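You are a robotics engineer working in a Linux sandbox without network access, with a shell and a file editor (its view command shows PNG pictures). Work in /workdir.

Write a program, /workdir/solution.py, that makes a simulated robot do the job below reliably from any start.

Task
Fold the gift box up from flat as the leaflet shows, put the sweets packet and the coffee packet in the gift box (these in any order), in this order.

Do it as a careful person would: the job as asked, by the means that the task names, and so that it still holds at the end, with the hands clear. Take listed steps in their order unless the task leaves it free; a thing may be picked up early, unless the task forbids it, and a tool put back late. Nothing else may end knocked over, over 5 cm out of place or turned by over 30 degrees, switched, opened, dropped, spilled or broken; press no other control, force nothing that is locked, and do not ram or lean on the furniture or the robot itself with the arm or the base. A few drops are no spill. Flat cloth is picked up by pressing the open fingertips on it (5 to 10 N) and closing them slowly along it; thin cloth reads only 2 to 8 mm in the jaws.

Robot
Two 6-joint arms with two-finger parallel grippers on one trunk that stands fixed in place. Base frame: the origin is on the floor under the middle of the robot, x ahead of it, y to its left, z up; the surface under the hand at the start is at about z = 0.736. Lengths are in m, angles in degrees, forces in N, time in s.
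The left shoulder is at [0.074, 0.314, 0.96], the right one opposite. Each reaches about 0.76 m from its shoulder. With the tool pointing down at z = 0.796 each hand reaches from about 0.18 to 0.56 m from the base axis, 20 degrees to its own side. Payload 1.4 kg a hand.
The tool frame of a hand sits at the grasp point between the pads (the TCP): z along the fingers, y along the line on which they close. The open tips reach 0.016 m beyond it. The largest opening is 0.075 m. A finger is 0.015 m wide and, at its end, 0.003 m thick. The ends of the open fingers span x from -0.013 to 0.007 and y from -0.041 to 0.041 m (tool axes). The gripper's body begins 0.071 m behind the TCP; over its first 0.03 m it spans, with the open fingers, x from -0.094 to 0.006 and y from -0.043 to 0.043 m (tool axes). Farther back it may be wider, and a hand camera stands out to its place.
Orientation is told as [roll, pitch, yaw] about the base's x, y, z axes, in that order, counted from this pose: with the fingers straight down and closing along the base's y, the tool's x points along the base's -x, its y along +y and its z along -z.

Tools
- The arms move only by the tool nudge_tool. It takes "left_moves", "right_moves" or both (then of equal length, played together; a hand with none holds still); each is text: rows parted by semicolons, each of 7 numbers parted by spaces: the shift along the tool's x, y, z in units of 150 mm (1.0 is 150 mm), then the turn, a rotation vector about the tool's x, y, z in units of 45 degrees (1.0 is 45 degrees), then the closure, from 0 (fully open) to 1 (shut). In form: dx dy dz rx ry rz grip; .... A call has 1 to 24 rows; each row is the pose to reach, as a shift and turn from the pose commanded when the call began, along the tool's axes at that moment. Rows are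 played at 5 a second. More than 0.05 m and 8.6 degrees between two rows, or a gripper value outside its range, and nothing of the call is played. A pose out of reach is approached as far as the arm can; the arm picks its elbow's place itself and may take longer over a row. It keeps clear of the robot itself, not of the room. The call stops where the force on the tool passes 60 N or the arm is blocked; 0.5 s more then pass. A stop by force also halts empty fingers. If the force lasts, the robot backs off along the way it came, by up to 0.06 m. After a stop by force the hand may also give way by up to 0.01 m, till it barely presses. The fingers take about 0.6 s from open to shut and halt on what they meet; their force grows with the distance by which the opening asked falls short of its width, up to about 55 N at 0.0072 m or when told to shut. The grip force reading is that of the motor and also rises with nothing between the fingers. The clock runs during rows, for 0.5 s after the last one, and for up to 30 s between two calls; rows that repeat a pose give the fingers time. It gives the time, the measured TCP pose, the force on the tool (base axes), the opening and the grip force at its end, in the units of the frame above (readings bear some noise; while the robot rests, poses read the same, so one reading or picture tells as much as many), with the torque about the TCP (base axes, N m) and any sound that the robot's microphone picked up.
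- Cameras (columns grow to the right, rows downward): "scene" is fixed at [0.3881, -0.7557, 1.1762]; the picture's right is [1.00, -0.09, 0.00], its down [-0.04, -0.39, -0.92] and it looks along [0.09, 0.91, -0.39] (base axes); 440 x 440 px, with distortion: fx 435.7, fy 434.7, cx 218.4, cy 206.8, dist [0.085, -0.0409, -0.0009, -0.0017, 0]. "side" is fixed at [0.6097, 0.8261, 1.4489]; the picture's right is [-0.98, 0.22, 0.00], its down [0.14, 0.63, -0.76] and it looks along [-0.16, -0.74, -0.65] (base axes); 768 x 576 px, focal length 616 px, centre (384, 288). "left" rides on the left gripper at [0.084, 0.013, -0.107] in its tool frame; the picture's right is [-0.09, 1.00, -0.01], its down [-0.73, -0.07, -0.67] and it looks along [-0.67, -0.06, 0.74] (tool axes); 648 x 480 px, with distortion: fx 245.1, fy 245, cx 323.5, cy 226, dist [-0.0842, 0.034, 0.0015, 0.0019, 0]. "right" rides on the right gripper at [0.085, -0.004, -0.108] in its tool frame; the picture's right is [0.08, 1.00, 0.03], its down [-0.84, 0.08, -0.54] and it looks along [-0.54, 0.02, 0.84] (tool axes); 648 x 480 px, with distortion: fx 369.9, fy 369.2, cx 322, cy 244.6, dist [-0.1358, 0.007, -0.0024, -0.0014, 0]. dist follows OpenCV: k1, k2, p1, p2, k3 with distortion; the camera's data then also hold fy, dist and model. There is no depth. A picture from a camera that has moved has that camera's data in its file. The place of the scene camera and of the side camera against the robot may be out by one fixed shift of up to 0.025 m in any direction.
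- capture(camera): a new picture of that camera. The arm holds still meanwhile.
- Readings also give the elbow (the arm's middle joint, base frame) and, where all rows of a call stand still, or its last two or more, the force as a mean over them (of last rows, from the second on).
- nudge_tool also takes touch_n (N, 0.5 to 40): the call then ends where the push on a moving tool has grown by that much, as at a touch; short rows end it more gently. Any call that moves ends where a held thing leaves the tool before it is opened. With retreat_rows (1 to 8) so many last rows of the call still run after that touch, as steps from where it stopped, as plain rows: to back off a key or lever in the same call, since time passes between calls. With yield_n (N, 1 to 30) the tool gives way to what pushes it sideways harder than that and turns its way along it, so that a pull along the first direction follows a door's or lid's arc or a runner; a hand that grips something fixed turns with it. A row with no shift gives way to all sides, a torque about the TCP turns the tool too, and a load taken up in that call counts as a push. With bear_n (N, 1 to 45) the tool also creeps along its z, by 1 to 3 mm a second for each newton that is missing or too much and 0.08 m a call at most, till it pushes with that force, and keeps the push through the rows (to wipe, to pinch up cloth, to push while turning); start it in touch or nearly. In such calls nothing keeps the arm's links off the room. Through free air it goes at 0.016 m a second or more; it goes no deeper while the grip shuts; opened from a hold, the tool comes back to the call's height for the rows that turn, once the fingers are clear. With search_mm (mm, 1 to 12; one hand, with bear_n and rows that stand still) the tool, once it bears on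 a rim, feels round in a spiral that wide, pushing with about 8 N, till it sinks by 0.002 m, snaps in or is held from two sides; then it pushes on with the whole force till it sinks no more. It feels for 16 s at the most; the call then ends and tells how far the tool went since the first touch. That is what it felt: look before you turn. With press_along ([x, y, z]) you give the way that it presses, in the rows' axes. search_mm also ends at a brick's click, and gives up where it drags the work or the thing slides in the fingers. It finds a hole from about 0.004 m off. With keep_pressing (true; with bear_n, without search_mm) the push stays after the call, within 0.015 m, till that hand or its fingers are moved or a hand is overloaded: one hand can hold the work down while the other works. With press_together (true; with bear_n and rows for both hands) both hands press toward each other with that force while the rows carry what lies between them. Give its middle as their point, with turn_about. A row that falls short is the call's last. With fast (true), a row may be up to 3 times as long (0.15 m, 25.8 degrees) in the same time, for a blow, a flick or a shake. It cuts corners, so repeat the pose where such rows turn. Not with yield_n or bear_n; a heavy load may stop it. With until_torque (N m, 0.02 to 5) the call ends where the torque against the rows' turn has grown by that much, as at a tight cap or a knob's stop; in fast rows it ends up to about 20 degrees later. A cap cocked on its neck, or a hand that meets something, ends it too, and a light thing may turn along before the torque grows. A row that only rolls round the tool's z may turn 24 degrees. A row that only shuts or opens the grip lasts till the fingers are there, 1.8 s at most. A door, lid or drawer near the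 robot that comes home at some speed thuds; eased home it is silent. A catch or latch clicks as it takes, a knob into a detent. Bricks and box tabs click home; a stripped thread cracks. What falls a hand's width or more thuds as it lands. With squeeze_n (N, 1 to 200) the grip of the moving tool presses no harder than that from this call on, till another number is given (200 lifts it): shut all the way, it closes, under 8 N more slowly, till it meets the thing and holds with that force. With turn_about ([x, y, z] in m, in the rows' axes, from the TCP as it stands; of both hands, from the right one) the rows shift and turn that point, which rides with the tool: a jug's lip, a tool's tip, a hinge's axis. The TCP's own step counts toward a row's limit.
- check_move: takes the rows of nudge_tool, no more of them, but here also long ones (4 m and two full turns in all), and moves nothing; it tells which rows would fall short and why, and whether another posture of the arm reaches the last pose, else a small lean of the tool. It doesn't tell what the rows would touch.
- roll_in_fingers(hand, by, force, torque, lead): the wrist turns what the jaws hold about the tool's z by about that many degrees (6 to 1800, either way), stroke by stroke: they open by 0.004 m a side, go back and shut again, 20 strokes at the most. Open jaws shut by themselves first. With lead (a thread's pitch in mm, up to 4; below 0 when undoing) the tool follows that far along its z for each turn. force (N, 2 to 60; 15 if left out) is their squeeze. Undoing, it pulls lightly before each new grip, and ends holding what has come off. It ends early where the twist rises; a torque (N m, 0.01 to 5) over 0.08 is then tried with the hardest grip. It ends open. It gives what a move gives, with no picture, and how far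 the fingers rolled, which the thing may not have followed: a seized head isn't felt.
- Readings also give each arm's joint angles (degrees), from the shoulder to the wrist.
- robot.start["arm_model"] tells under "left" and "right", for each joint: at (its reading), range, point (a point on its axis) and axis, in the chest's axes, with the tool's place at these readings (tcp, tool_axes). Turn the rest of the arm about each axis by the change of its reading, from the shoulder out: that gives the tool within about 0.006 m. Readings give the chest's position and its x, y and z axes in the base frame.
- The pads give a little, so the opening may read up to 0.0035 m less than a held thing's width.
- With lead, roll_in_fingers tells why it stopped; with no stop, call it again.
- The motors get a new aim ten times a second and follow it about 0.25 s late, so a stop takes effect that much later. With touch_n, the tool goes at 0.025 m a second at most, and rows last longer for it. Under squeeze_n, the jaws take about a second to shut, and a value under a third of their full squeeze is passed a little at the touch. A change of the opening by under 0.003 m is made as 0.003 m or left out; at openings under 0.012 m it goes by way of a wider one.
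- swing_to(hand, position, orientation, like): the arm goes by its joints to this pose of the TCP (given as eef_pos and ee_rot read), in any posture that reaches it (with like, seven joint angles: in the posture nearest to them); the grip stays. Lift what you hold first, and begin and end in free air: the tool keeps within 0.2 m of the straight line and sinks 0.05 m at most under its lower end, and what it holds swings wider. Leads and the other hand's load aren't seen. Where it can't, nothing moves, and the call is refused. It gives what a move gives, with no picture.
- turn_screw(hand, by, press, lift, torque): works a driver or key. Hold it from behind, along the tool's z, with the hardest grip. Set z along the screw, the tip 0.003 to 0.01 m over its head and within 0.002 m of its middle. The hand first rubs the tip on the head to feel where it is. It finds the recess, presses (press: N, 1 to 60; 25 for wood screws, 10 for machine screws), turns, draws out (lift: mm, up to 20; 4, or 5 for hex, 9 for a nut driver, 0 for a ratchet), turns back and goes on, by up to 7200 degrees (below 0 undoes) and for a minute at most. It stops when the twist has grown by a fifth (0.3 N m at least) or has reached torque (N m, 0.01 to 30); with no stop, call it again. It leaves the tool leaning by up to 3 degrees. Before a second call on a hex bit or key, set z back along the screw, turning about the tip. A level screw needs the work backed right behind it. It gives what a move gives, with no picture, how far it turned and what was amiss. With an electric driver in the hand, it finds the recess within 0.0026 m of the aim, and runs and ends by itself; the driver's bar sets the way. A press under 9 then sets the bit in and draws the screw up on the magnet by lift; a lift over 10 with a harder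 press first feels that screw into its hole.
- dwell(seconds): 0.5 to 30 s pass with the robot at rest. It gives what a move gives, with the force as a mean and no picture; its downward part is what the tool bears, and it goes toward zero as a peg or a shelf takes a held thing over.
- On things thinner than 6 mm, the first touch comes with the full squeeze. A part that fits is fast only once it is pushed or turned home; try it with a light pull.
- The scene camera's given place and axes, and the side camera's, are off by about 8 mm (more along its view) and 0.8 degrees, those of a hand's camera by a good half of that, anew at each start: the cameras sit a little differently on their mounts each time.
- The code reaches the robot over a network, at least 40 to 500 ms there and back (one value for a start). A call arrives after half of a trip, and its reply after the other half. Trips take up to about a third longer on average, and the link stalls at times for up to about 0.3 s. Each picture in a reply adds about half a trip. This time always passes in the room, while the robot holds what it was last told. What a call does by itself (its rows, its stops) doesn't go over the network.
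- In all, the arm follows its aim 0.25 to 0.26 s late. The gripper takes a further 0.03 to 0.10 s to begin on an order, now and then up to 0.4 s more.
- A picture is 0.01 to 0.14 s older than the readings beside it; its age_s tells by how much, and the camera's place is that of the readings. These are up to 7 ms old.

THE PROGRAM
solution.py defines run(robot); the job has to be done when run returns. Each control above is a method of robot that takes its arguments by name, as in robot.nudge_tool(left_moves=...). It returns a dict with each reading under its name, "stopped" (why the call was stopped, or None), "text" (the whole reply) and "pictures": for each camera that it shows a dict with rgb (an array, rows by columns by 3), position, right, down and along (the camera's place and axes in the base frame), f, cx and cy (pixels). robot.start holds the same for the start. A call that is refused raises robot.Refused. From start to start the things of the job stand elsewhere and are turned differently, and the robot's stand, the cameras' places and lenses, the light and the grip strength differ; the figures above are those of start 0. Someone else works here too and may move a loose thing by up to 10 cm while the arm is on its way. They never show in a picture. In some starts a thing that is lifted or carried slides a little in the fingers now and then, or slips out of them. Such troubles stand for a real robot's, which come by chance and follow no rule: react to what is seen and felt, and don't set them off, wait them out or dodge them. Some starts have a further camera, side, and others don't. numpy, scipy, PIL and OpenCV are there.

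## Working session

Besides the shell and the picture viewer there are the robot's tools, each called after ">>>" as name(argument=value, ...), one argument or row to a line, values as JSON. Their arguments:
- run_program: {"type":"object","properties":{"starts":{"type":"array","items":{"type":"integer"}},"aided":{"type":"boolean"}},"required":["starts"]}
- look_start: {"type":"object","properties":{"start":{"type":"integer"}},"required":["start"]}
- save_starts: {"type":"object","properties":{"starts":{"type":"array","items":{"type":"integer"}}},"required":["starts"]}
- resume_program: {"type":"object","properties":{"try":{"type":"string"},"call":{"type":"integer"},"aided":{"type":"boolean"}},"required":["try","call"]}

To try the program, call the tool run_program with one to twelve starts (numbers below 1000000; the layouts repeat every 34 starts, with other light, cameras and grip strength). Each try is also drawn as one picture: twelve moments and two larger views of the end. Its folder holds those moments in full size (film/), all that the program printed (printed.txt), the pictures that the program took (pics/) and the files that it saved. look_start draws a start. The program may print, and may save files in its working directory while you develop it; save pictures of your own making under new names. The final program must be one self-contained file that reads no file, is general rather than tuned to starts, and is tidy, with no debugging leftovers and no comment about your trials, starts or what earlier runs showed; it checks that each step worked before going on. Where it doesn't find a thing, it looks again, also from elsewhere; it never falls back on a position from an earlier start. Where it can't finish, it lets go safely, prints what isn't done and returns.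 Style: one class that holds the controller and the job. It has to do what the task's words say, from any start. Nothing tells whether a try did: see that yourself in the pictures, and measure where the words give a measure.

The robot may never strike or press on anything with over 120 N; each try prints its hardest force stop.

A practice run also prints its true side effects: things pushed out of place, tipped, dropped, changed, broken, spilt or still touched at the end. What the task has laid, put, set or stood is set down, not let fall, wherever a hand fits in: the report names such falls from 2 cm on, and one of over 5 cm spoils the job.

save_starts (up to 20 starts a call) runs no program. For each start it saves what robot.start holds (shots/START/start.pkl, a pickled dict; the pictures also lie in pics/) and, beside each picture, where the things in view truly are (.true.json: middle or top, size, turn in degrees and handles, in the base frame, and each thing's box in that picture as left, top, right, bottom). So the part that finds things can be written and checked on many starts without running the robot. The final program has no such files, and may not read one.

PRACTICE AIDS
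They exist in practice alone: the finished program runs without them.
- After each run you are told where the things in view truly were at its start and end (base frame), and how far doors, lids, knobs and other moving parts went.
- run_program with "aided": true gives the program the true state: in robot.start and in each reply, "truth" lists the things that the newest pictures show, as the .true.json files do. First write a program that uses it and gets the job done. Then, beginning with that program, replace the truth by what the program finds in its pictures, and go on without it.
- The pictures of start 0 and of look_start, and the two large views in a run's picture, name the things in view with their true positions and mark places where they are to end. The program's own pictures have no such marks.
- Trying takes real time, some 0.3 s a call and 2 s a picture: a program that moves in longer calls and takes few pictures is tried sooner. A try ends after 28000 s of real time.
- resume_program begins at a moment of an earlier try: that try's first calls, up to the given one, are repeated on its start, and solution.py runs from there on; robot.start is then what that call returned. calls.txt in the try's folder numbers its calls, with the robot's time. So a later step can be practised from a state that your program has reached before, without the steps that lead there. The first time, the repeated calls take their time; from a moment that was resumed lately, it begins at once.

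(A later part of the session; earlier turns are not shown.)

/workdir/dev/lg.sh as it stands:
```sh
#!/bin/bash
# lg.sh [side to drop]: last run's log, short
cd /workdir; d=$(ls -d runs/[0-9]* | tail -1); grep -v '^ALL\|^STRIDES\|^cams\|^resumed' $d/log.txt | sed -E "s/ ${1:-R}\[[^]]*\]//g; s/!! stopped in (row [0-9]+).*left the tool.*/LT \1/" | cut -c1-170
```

>>> resume_program(
  try="152_start240",
  call=667,
  aided=true,
)

```text
start 240: the program ran to its end; ended at 1267 s after 66 calls; force stops 0; side effects: none; picture: runs/155_start240/film.png
truly, at the start (base frame, m): gift box middle [0.471, -0.083, 0.737], turned -72.0 degrees; sweets packet middle [0.425, 0.223, 0.752], turned 111.0 degrees; gift box inside top [0.475, -0.081, 0.739], turned -72.0 degrees; coffee packet middle [0.516, -0.419, 0.752], turned -49.0 degrees; gift box left inner wall middle [0.41, 0.11, 0.737], turned to 0.0 degrees (shut 90.0, open 0.0); gift box right front ear middle [0.422, -0.239, 0.737], turned to 0.0 degrees (shut 90.0, open 0.0); gift box left wall top middle [0.419, 0.079, 0.737], turned to 0.0 degrees (shut 90.0, open 0.0); gift box right inner wall middle [0.532, -0.275, 0.737], turned to 0.0 degrees (shut 90.0, open 0.0)
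truly, at the end (base frame, m): gift box middle [0.395, -0.009, 0.737], turned -90.0 degrees; sweets packet middle [0.489, 0.398, 0.752], turned 179.0 degrees; gift box inside top [0.399, -0.009, 0.739], turned -90.0 degrees; coffee packet middle [0.516, -0.419, 0.752], turned -49.0 degrees; gift box right inner wall middle [0.394, -0.128, 0.801], turned to 72.5 degrees (shut 90.0, open 0.0); gift box right front ear middle [0.354, -0.117, 0.768], turned to 83.7 degrees (shut 90.0, open 0.0); gift box right wall top middle [0.394, -0.154, 0.786], turned to 31.0 degrees (shut 90.0, open 0.0); gift box back wall middle [0.476, -0.01, 0.763], turned to 61.8 degrees (shut 90.0, open 0.0); gift box right outer wall middle [0.394, -0.136, 0.76], turned to 51.9 degrees (shut 90.0, open 0.0); gift box right back ear middle [0.448, -0.117, 0.776], turned to 84.7 degrees (shut 90.0, open 0.0); gift box front wall middle [0.325, -0.009, 0.766], turned to 83.0 degrees (shut 90.0, open 0.0); gift box left back ear middle [0.45, 0.095, 0.776], turned to 90.2 degrees (shut 90.0, open 0.0); gift box left front ear middle [0.356, 0.101, 0.768], turned to 80.5 degrees (shut 90.0, open 0.0); gift box left outer wall middle [0.396, 0.128, 0.737], turned to 0.2 degrees (shut 90.0, open 0.0); gift box left wall top middle [0.397, 0.16, 0.737], turned to 0.6 degrees (shut 90.0, open 0.0); gift box left inner wall middle [0.397, 0.192, 0.738], turned to 0.5 degrees (shut 90.0, open 0.0)
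truly, parts that move: gift box left inner wall turns from 90 (shut) to 0 (open) degrees: 0 at the start, 0 to 0.5 on the way, 0.5 at the end; gift box right front ear turns from 90 (shut) to 0 (open) degrees: 0 at the start, 0 to 90 on the way, 83.7 at the end; gift box left wall top turns from 90 (shut) to 0 (open) degrees: 0 at the start, 0 to 0.6 on the way, 0.6 at the end; gift box right inner wall turns from 90 (shut) to 0 (open) degrees: 0 at the start, 0 to 121.3 on the way, 72.5 at the end; gift box left back ear turns from 90 (shut) to 0 (open) degrees: 90.4 at the start, 90.2 to 90.4 on the way, 90.2 at the end; gift box back wall turns from 90 (shut) to 0 (open) degrees: 86.8 at the start, 61.8 to 87.4 on the way, 61.8 at the end; gift box left outer wall turns from 90 (shut) to 0 (open) degrees: 1.5 at the start, 0 to 1.9 on the way, 0.2 at the end; gift box left front ear turns from 90 (shut) to 0 (open) degrees: 80.7 at the start, 80.5 to 80.7 on the way, 80.5 at the end
```

```bash
cd /workdir && cp tmp/cand_152.py solution.py; dev/lg.sh '[L]' | grep -v '\[top\]\|LT row' | tail -n +10 | head -40
```

```text
  13[stroke] 1210s m[-17,2,0] W[83,86] R[90,90|90.4,59.6,119.6] |r [-4,-108,9] lag[-4,-3,1] F[-1,1,5] w10 g2.0
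  15[stroke] 1216s m[-17,2,1] W[83,86] R[90,90|90.4,58.6,120.9] |r [-4,-108,6] lag[-4,-3,4] F[-4,-2,4] w9 g24.0
  16[press] 1229s m[-4,0,-1] W[83,83] R[90,90|90.2,60.7,114.7] |l [48,-103,60] lag[0,-1,4] F[1,0,11] w0 g44.3
  17[nip] 1231s m[-6,0,-1] W[83,83] R[90,90|90.3,63.4,116.3] |r [-38,-105,15] lag[-2,-1,-1] F[4,2,-4] w9 g4.4
  18[press] 1238s m[-5,-4,-2] W[83,83] R[90,90|90.3,62.7,117.0] |l [27,-80,16] lag[20,-27,49] F[0,1,2] w0 g45.5
  19[press] 1245s m[-4,-6,-2] W[83,83] R[90,90|90.3,62.3,117.4] |l [23,-73,14] lag[24,-28,51] F[-2,-1,3] w0 g44.9
  20[press] 1252s m[-5,-6,-2] W[83,83] R[90,90|90.4,62.0,117.7] |l [24,-81,8] lag[23,-29,57] F[0,0,1] w0 g45.3
  21[press] 1258s m[-4,-7,-3] W[83,83] R[90,90|90.4,61.6,118.0] |l [23,-68,10] lag[24,-30,55] F[-3,2,2] w0 g44.9
   !! left hand out of reach, approached as far as the arm can: row 3 (row 3: the arm would meet the other arm; short by 0.022 m and 2.0 degrees)
   !! stopped in row 3 (left hand): the arm was blocked (arm near the other arm); the commanded pose is now the measured one
GAVE UP the robot is in its own way
time 1267 real 234 cpu 3
```

```bash
cd /workdir && cmp solution.py tmp/cand_152.py && echo same && wc -l solution.py && python3 -m py_compile solution.py && echo compiled && grep -n -i -E "truth|open\(|pickle|imwrite|\.save|start [0-9]|trial|earlier run|TODO|debug" solution.py | head -20
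```

```text
same
1644 solution.py
compiled
```

```bash
cd /workdir && sed -n 1,520p solution.py
```

```text
"""Folds the flat gift box up and puts the sweets packet and the coffee packet into it.

Lengths are in mm, angles in degrees and forces in N. The box frame lies on the table under the
middle of the box's floor: x runs across the box away from the robot, y along it to the left.
A side (of the box, and the hand that works there) is LEFT or RIGHT, a long wall is NEAR or FAR.
"""
import re
from itertools import product
from types import SimpleNamespace

import cv2
import numpy as np
from scipy.spatial.transform import Rotation

LEFT, RIGHT = SIDES = 1, -1
NEAR, FAR = WALLS = -1, 1
SIDE_NAME = {LEFT: "left", RIGHT: "right"}
WALL_NAME = {NEAR: "near", FAR: "far"}
X, Y, Z = np.eye(3)
RAD = np.pi / 180

# The arms: what each joint yields to a load, and how far it trails its aim by friction.
MOVING_JOINTS = [0, 1, 3, 4, 5, 6]
STIFFNESS = np.array([80, 80, 80, 20, 10, 10]) * 1000 * RAD ** 2
TRAIL_UP = np.array([0.42, 1.0, 0.95, 1.3, 1.22, 1.0])
TRAIL_DOWN = -np.array([0.42, 1.65, 1.05, 1.5, 1.25, 1.1])
LARGEST_LEAD = 165, 32
FOREARM_OFFSET = 60
OPEN, JAW_STRIDE = 75, 3
TIP = 16 * Z
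TIP_CORNERS = np.array([(5.5, -39.5, 14.5), (5.5, 39.5, 14.5)])
TABLE_HEIGHT = 736

# The blank: where its creases lie, and how far its flaps reach.
CARD = 3
WALL_CREASE, WALL_HEIGHT = 66.5, 58.5
EAR_CREASE = 104.8
END_CREASE, END_HEIGHT, END_TOP = 108.3, 58, 6.7

# Ways to pry a flat wall up, taken in turn after each slip: how far outside its edge the finger lands,
# how far the hand tilts toward that finger, and the effort, from 0 for ordinary card to 1 for stiff, slippery card.
PRIES = (6, 2.2, 0), (9, 1.7, 0.3), (6, 1.5, 1), (9, 0.8, 1), (6, 2.8, 0.6), (8, 1.2, 0.9)

# The packets: their sizes, how hard they are held, and how much higher up when they stand on end.
PACKETS = {"sweets": (95, 50, 30), "coffee": (86, 48, 34)}
LIGHT_GRIP, FIRMER_GRIP = 3.8, 4.5
UPRIGHT_GRIP = 55


def sin(angle):
    return np.sin(angle * RAD)


def cos(angle):
    return np.cos(angle * RAD)


def tan(angle):
    return np.tan(angle * RAD)


def length(vectors):
    return np.linalg.norm(vectors, axis=-1)


def unit(vectors):
    return vectors / (length(vectors)[..., None] + 1e-12)


def rot(vector):
    """The matrix of a turn about a vector, by as many degrees as it is long."""
    return cv2.Rodrigues(np.asarray(vector, float) * RAD)[0]


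def rot_vector(turn):
    return Rotation.from_matrix(turn).as_rotvec(degrees=True)


def pose(place, turn=np.eye(3)):
    frame = np.eye(4)
    frame[:3, :3], frame[:3, 3] = turn, place
    return frame


def pose_from_axes(metres, axes):
    left, _, right = np.linalg.svd(np.transpose(axes))
    return pose(np.multiply(metres, 1000), left @ right)


def inverse(frame):
    return pose(-frame[:3, :3].T @ frame[:3, 3], frame[:3, :3].T)


def carry(frame, points):
    return np.asarray(points) @ frame[:3, :3].T + frame[:3, 3]


def hinged(point, vector):
    """The motion of a turn about a line through a point."""
    turn = rot(vector)
    return pose(point - turn @ point, turn)


def difference(first, second):
    """Shift and turn from one pose to another, in the axes of the first."""
    change = inverse(first) @ second
    return change[:3, 3], rot_vector(change[:3, :3])


def between(first, second, share):
    shift, turn = difference(first, second)
    return first @ pose(shift * share, rot(turn * share))


def slide_twists(axes):
    return np.hstack([axes, np.zeros_like(axes)])


def turn_twists(points, axes):
    return np.hstack([np.cross(points, axes), axes]) * RAD


def wrenches(points, forces):
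    """Forces at points, in the form whose product with a twist is the work done along it."""
    return np.hstack([forces, np.cross(points, forces)])


def facing(yaw, pitch=0):
    """A tool orientation: fingers down, then pitched away from the hand's camera."""
    return rot(yaw * Z) @ rot(-pitch * Y) @ np.diag([-1.0, 1, -1])


def across(side, pitch=20):
    """The orientation in which a hand's jaws close across the box, its camera on its own side."""
    return facing(-side * 90, pitch)


def fingertip(finger, opening):
    return TIP + finger * opening / 2 * Y


def key(place, turn, opening=None, force=(0, 0, 0), point=TIP):
    """A way point: a point of the tool at a place, where it pushes with a force."""
    return SimpleNamespace(pose=pose(place - turn @ point, turn), opening=opening,
                           force=np.array(force, float), point=point)


def changed(original, **changes):
    return SimpleNamespace(**{**vars(original), **changes})


def raised(way_point, height, **changes):
    """A way point moved straight up, without its push."""
    return changed(way_point, pose=pose(height * Z) @ way_point.pose, force=0 * Z, **changes)


def packet_points(name, upright=False, count=2):
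    """A lattice of points from corner to corner of a packet that lies flat, or stands on its end."""
    lattice = np.array(list(product(*np.linspace((-0.5, -0.5, 0), (0.5, 0.5, 1), count).T)))
    return lattice * (PACKETS[name][::-1] if upright else PACKETS[name])


def blank_panels():
    """The panels of the flat blank, each with its outline and the crease to its parent."""
    panels = {}

    def add(name, parent, point, axis, outline, mirror):
        corners = cv2.convexHull(np.float32(outline) * np.float32(mirror))[:, 0]
        panels[name] = SimpleNamespace(
            parent=parent, point=point + CARD / 2 * Z, axis=axis,
            corners=np.c_[corners, np.full(len(corners), CARD / 2)],
            creases=panels[parent].creases + [name] if parent else [])

    def strip(start, end, half_width, end_half_width):
        return [(-half_width, start), (half_width, start), (end_half_width, end), (-end_half_width, end)]

    add("floor", None, 0 * Z, Z, strip(-END_CREASE, END_CREASE, WALL_CREASE, WALL_CREASE), (1, 1))
    for wall in WALLS:
        outline = list(product((WALL_CREASE, WALL_CREASE + WALL_HEIGHT), (-105.5, 105.5)))
        add(("wall", wall), "floor", wall * WALL_CREASE * X, -wall * Y, outline, (wall, 1))
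        for side in SIDES:
            outline = [(70, 105), (123, 105), (120.5, 144), (107, 168), (70, 168)]
            add(("ear", wall, side), ("wall", wall), side * EAR_CREASE * Y, side * X, outline, (wall, side))
    for side in SIDES:
        parent, start = "floor", END_CREASE
        for part, size, widths in (("outer", END_HEIGHT, (67.5, 67.5)), ("top", END_TOP, (64, 64)),
                                   ("inner", 57.5, (64, 61.5))):
            add((part, side), parent, side * start * Y, side * X, strip(start, start + size, *widths), (1, side))
            parent, start = (part, side), start + size
    return panels


def rim_points(panels, spacing=7):
    """Points along the rims of all panels, with their directions and whether the card is cut there."""
    rows = []
    for index, (name, panel) in enumerate(panels.items()):
        creases = [other for other in panels.values() if other is panel or other.parent == name]
        for start, end in zip(panel.corners, np.roll(panel.corners, -1, axis=0)):
            count = int(length(end - start) / spacing)
            cut = all(length(np.cross((start + end) / 2 - crease.point, crease.axis)) > 2 for crease in creases)
            rows += [(start + (end - start) * (i + 0.5) / count, unit(end - start), index, cut)
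                     for i in range(count)]
    place, along, panel, cut = map(np.array, zip(*rows))
    return SimpleNamespace(place=place, along=along, panel=panel, cut=cut)


def estimate_layout(panels):
    """Where each estimated quantity lies in the state vector, and how uncertain it is at first."""
    spreads = {"box": [100, 100, 30], "table": [8]}
    spreads.update({name: [0.3] for name, panel in panels.items() if panel.parent})
    for side in SIDES:
        spreads["mount", side] = [3.5, 3.5, 6] + [0.45] * 3
        spreads["offsets", side] = [0.8, 0.8, 1.2, 2.2, 2, 2]
        spreads["play", side] = [0.22, 0.18, 0.22, 0.3, 0.3, 0.3]
    for camera in ("scene", "side"):
        spreads["mount", camera] = [16] * 3 + [0.8] * 3
    ends = np.cumsum([len(spread) for spread in spreads.values()])
    slots = {name: np.arange(end - len(spread), end) for (name, spread), end in zip(spreads.items(), ends)}
    return slots, np.concatenate(list(spreads.values()))


PANELS = blank_panels()
CREASES = list(PANELS)[1:]
RIM = rim_points(PANELS)
SLOT, FIRST_SPREAD = estimate_layout(PANELS)


def project(view, camera, points):
    """The pixels of points for a camera frame; points out of the lens's field land far outside."""
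    x, y, depth = np.moveaxis(carry(inverse(camera), points), -1, 0)
    x, y = x / np.maximum(depth, 1), y / np.maximum(depth, 1)
    k1, k2, p1, p2, k3 = view.distortion
    r2 = x * x + y * y
    gain = 1 + k1 * r2 + k2 * r2 ** 2 + k3 * r2 ** 3
    bent = np.stack([x * gain + 2 * p1 * x * y + p2 * (r2 + 2 * x * x),
                     y * gain + 2 * p2 * x * y + p1 * (r2 + 2 * y * y)], axis=-1)
    in_field = (depth > 10) & (r2 < 3.5) & (1 + 3 * k1 * r2 + 5 * k2 * r2 ** 2 > 0.15)
    return np.where(in_field[..., None], view.centre + view.focal * bent, -1000)


def sample(image, pixels):
    """The values of an image on a two-dimensional array of pixels; zero outside it."""
    return cv2.remap(np.asarray(image, np.float32), pixels.astype(np.float32), None, cv2.INTER_LINEAR)


def disc(radius):
    return cv2.getStructuringElement(cv2.MORPH_ELLIPSE, (2 * int(radius) + 1,) * 2)


class GiftBoxPacker:
    """The controller of both arms, the estimate of what lies where, and the job."""

    def __init__(self, robot):
        self.robot = robot
        self.reading = robot.start
        self.arms = {side: self.describe_arm(side) for side in SIDES}
        self.fixed_cameras = [name for name in ("scene", "side") if name in robot.start["pictures"]]
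        self.state = np.zeros(len(FIRST_SPREAD))
        self.state[SLOT["table"]] = TABLE_HEIGHT
        self.covariance = np.diag(FIRST_SPREAD ** 2)
        self.whites = {}
        self.doubts = {}
        self.views = []
        self.packets = {}
        self.upright = dict.fromkeys(PACKETS, False)
        self.table_edge = None
        self.holder = None
        self.anchor = None
        self.slips = dict.fromkeys(SIDES, 0)
        self.firmness = dict.fromkeys(PACKETS, LIGHT_GRIP)
        self.carried = None
        self.packed = set()
        self.clicks = 0
        self.locked = set()
        for side in SIDES:
            self.take_up_reading(side)

    # ---------------------------------------------------------------- kinematics

    def describe_arm(self, side):
        model = self.robot.start["arm_model"][SIDE_NAME[side]]
        picture = self.robot.start["pictures"][SIDE_NAME[side]]
        chest = np.array(self.robot.start["chest position"])
        angles, limits, points, axes = (np.array(model[name], float)[MOVING_JOINTS]
                                        for name in ("at", "range", "point", "axis"))
        camera = pose_from_axes(picture["position"], [picture[name] for name in ("right", "down", "along")])
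        return SimpleNamespace(angles=angles, limits=limits.T, points=(points + chest) * 1000, axes=unit(axes),
                               tool=pose_from_axes(model["tcp"] + chest, model["tool_axes"]),
                               camera=inverse(self.read_pose(side)) @ camera,
                               bias=np.zeros(6), trail=np.zeros(6), opening=OPEN)

    def skeleton(self, side, joints):
        """The tool pose at these joint angles, and a point and the axis of each joint."""
        arm = self.arms[side]
        frame, points, axes = np.eye(4), [], []
        for point, axis, angle in zip(arm.points, arm.axes, joints - arm.angles):
            points.append(carry(frame, point))
            axes.append(frame[:3, :3] @ axis)
            frame = frame @ hinged(point, axis * angle)
        return frame @ arm.tool, points, axes

    def forward(self, side, joints):
        """The tool pose at these joint angles, and the twist of each joint."""
        tool, points, axes = self.skeleton(side, joints)
        return tool, turn_twists(points, axes)

    def backward(self, side, goal, joints, margin=3):
        """The joint angles near the given ones that come closest to a pose, and by how much they miss."""
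        low, high = self.arms[side].limits + np.outer((1, -1), (1, 1, 4, 1, 1, 1)) * margin
        joints = np.clip(joints, low, high)
        for _ in range(40):
            tool, twists = self.forward(side, joints)
            error = np.r_[goal[:3, 3] - tool[:3, 3], rot_vector(goal[:3, :3] @ tool[:3, :3].T)]
            slope = np.hstack([twists[:, :3] + np.cross(twists[:, 3:], tool[:3, 3]), twists[:, 3:] / RAD])
            damping = 5e-4 * (1 + length(error) ** 1.5) * np.eye(6)
            step = np.linalg.solve(slope @ slope.T + damping, slope @ error)
            slope[(joints <= low) & (step < 0) | (joints >= high) & (step > 0)] = 0
            step = np.linalg.solve(slope @ slope.T + damping, slope @ error)
            if np.abs(step).max() < 0.002:
                break
            joints = np.clip(joints + step * min(1, 23 / np.abs(step).max()), low, high)
        return joints, length(error)

    def posture(self, side, goal):
        """Like backward, from the postures in which the arm works over the table."""
        options = []
        for wrist in (0, -90, 90):
            options.append(self.backward(side, goal, np.array([-side * 25, 50, 50, 30, 90, wrist])))
            if options[-1][1] < 0.2:
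                break
        return min(options, key=lambda option: option[1])

    def reaches(self, side, *way_points):
        return all(self.posture(side, way_point.pose)[1] < 1 for way_point in way_points)

    def leaning(self, side, turn, places, point=TIP):
        """An orientation, leant outward by as little as lets the hand reach all these places."""
        outward = unit((places[0] - self.arms[side].points[0]) * (1, 1, 0))
        for lean in range(0, 61, 6):
            leant = rot(lean * np.cross(outward, Z)) @ turn
            if self.reaches(side, *(key(place + 12 * outward, leant, point=point) for place in places)):
                return leant
        raise RuntimeError(f"the {SIDE_NAME[side]} hand does not reach that far")

    def read(self, side, quantity):
        return np.array(self.reading[f"{SIDE_NAME[side]}_{quantity}"], float)

    def read_pose(self, side):
        turn = Rotation.from_euler("xyz", self.read(side, "ee_rot"), degrees=True).as_matrix()
        return pose(self.read(side, "eef_pos") * 1000, turn @ facing(0))

    def read_joints(self, side):
        return self.backward(side, self.read_pose(side), self.read(side, "joint angles")[MOVING_JOINTS], 0)[0]

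    def width(self, side):
        return float(self.read(side, "width")) * 1000

    def squeeze(self, side):
        return float(self.read(side, "grasp_force"))

    def offsets(self, side):
        """What has to be added to an arm's joint readings to give the true angles."""
        return self.state[SLOT["offsets", side]]

    def tool(self, side):
        """Where the tool truly is."""
        return self.forward(side, self.read_joints(side) + self.offsets(side))[0]

    def aim(self, side, **changes):
        """The way point that a hand was last sent to."""
        arm = self.arms[side]
        last = SimpleNamespace(pose=self.forward(side, arm.goal + self.offsets(side))[0],
                               opening=arm.opening, force=arm.force, point=arm.point)
        return changed(last, **changes)

    def last_order(self, side):
        return self.aim(side, pose=self.forward(side, self.arms[side].motors)[0])

    def lag(self, side):
        return carry(self.aim(side).pose, TIP) - carry(self.tool(side), TIP)

    # ---------------------------------------------------------------- motion

    def take_up_reading(self, side):
        """Goes on from where an arm is, when it is not known how far its last order was played."""
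        arm = self.arms[side]
        arm.goal = self.read_joints(side)
        arm.motors = arm.goal + arm.bias + 0.7 * arm.trail
        arm.push, arm.force, arm.point = np.zeros(6), 0 * Z, TIP

    def plan(self, side, way_points):
        """Motor aims that lead the joints by their friction and by what the wanted push bends them."""
        arm = changed(self.arms[side])
        reached = self.read_joints(side) + arm.push
        arm.trail = np.clip(arm.motors - arm.bias - reached, TRAIL_DOWN, TRAIL_UP)
        orders = [self.last_order(side)]
        for way_point in way_points:
            joints, miss = self.backward(side, way_point.pose, arm.goal + self.offsets(side))
            if miss > 20:
                raise RuntimeError(f"a pose is out of the {SIDE_NAME[side]} arm's reach")
            tool, twists = self.forward(side, joints)
            arm.goal = joints - self.offsets(side)
            arm.opening, arm.force, arm.point = way_point.opening, way_point.force, way_point.point
            arm.push = twists @ wrenches(carry(tool, arm.point), arm.force) / STIFFNESS
            arm.push /= max(1, *length(difference(tool, self.forward(side, joints + arm.push)[0])) / LARGEST_LEAD)
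            travel = arm.goal + arm.push - reached
            moving = np.abs(travel) > 0.08
            arm.trail = np.where(moving, np.where(travel > 0, TRAIL_UP, TRAIL_DOWN), arm.trail)
            reached = reached + travel * moving
            arm.motors = np.clip(arm.goal + arm.push + arm.trail + arm.bias, *(arm.limits + [[0.6], [-0.6]]))
            orders.append(changed(way_point, pose=self.forward(side, arm.motors)[0]))
        return arm, orders

    @staticmethod
    def subdivide(paths, step, turn_step, force_step):
        """Cuts the legs of both hands' paths into equally many short pieces."""
        pieces = {side: [] for side in paths}
        for leg in range(max(map(len, paths.values())) - 1):
            legs = {side: (path + path[-1:] * (leg + 2))[leg:leg + 2] for side, path in paths.items()}
            count = max(np.max(length([*difference(start.pose, end.pose), end.force - start.force])
                               / (step, turn_step, force_step)) for start, end in legs.values())
            for (side, (start, end)), share in product(legs.items(), np.linspace(0, 1, int(count) + 2)[1:]):
                pieces[side].append(SimpleNamespace(
                    pose=between(start.pose, end.pose, share),
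                    **{name: (1 - share) * getattr(start, name) + share * getattr(end, name)
                       for name in ("opening", "force", "point")}))
        return pieces

    def move_both(self, paths, step=25, turn_step=6, force_step=4, hold=0, free=False, **options):
        """Leads the hands through their way points; a free move teaches what the joints fall short by."""
        whole = {side: [self.aim(side)] for side in paths}
        for side, path in paths.items():
            for way_point in path:
                kept = way_point.opening is None
                whole[side].append(changed(way_point, opening=whole[side][-1].opening) if kept else way_point)
        before = {side: self.read_joints(side) for side in paths}
        plans = {side: self.plan(side, pieces)
                 for side, pieces in self.subdivide(whole, step, turn_step, force_step).items()}
        self.arms.update({side: arm for side, (arm, _) in plans.items()})
        self.play({side: orders + orders[-1:] * hold for side, (_, orders) in plans.items()}, options)
        for side in paths if free else ():
            arm, joints = self.arms[side], self.read_joints(side)
            arm.bias = arm.bias + 0.7 * np.clip(arm.goal - joints, -1.7, 1.7) * (np.abs(joints - before[side]) > 0.3)

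    def play(self, orders, options):
        """Sends motor aims to the robot, the first of each hand being the one that it holds now."""
        rows = {side: orders[side][:1] + pieces for side, pieces in self.subdivide(orders, 48, 8.3, np.inf).items()}
        while max(map(len, rows.values())) > 1:
            moves = {f"{SIDE_NAME[side]}_moves": "; ".join(self.row_text(path[0], row) for row in path[1:25])
                     for side, path in rows.items()}
            try:
                self.reading = self.listen(self.robot.nudge_tool(**moves, **options))
                trouble = "would meet" in self.reading["text"] and "the robot is in its own way"
            except self.robot.Refused as refusal:
                trouble = f"a move was refused: {refusal}"
            if trouble:
                for side in rows:
                    self.take_up_reading(side)
                raise RuntimeError(trouble)
            if self.reading["stopped"]:
                self.handle_stop(rows)
                break
            rows = {side: path[24:] for side, path in rows.items()}

    def handle_stop(self, rows):
        """A stop takes both arms' aims back. If a flap has merely come off a finger, they are sent again."""
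        lost_touch = re.search(r"row (\d+).*left the tool", self.reading["stopped"])
        if not lost_touch or self.carried is not None:
            for side in SIDES:
                self.take_up_reading(side)
                self.arms[side].motors = self.arms[side].goal
            raise RuntimeError(self.reading["stopped"])
        rest = {side: [self.last_order(side)] for side in SIDES}
        rest.update({side: path[min(int(lost_touch[1]), len(path) - 1):] for side, path in rows.items()})
        self.play({side: [changed(path[0], pose=self.read_pose(side)), *path] for side, path in rest.items()}, {})

    def listen(self, reply):
        self.clicks += reply["text"].partition("heard:")[2].partition("\n")[0].count("click")
        return reply

    @staticmethod
    def row_text(origin, order):
        shift, turn = difference(origin.pose, order.pose)
        numbers = *(shift / 150), *(turn / 45), np.clip(1 - order.opening / OPEN, 0, 1)
        return " ".join(f"{number:.5f}" for number in numbers)

    def move(self, side, *way_points, **options):
        self.move_both({side: way_points}, **options)

    def travel(self, goals):
        """Through free air: the fingertips go straight, the wrists turn as their joints allow."""
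        paths = {}
        for side, goal in goals.items():
            joints = self.arms[side].goal + self.offsets(side), self.posture(side, goal.pose)[0]
            tips = carry(self.aim(side).pose, TIP), carry(goal.pose, TIP)
            paths[side] = [key(tip, self.forward(side, angles)[0][:3, :3], goal.opening)
                           for tip, angles in zip(np.linspace(*tips, 6)[1:-1], np.linspace(*joints, 6)[1:-1])]
            paths[side].append(goal)
        self.move_both(paths, step=40, turn_step=8, hold=1, squeeze_n=200)

    def grip(self, side, opening, **options):
        """Opens or shuts the jaws, and waits until they have come to rest."""
        for _ in range(8):
            before = self.width(side)
            self.move(side, self.aim(side, opening=opening), hold=2, **options)
            if min(abs(self.width(side) - before), abs(self.width(side) - opening)) < 1.5:
                break

    def creep_jaws(self, side, opening):
        """Moves the jaws slowly while the arm stands quite still, and tells how hard they then squeeze."""
        self.arms[side].opening = opening
        self.play({side: [self.last_order(side)] * 4}, {"squeeze_n": 1})
        return self.squeeze(side)

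    def rise(self, side, height, **changes):
        """Takes the fingertips straight up to a height over the table, if they are lower."""
        missing = self.table() + height - carry(self.aim(side).pose, TIP)[2]
        self.move(side, raised(self.aim(side), max(missing, 0), **changes))

    def synchronise(self, side):
```

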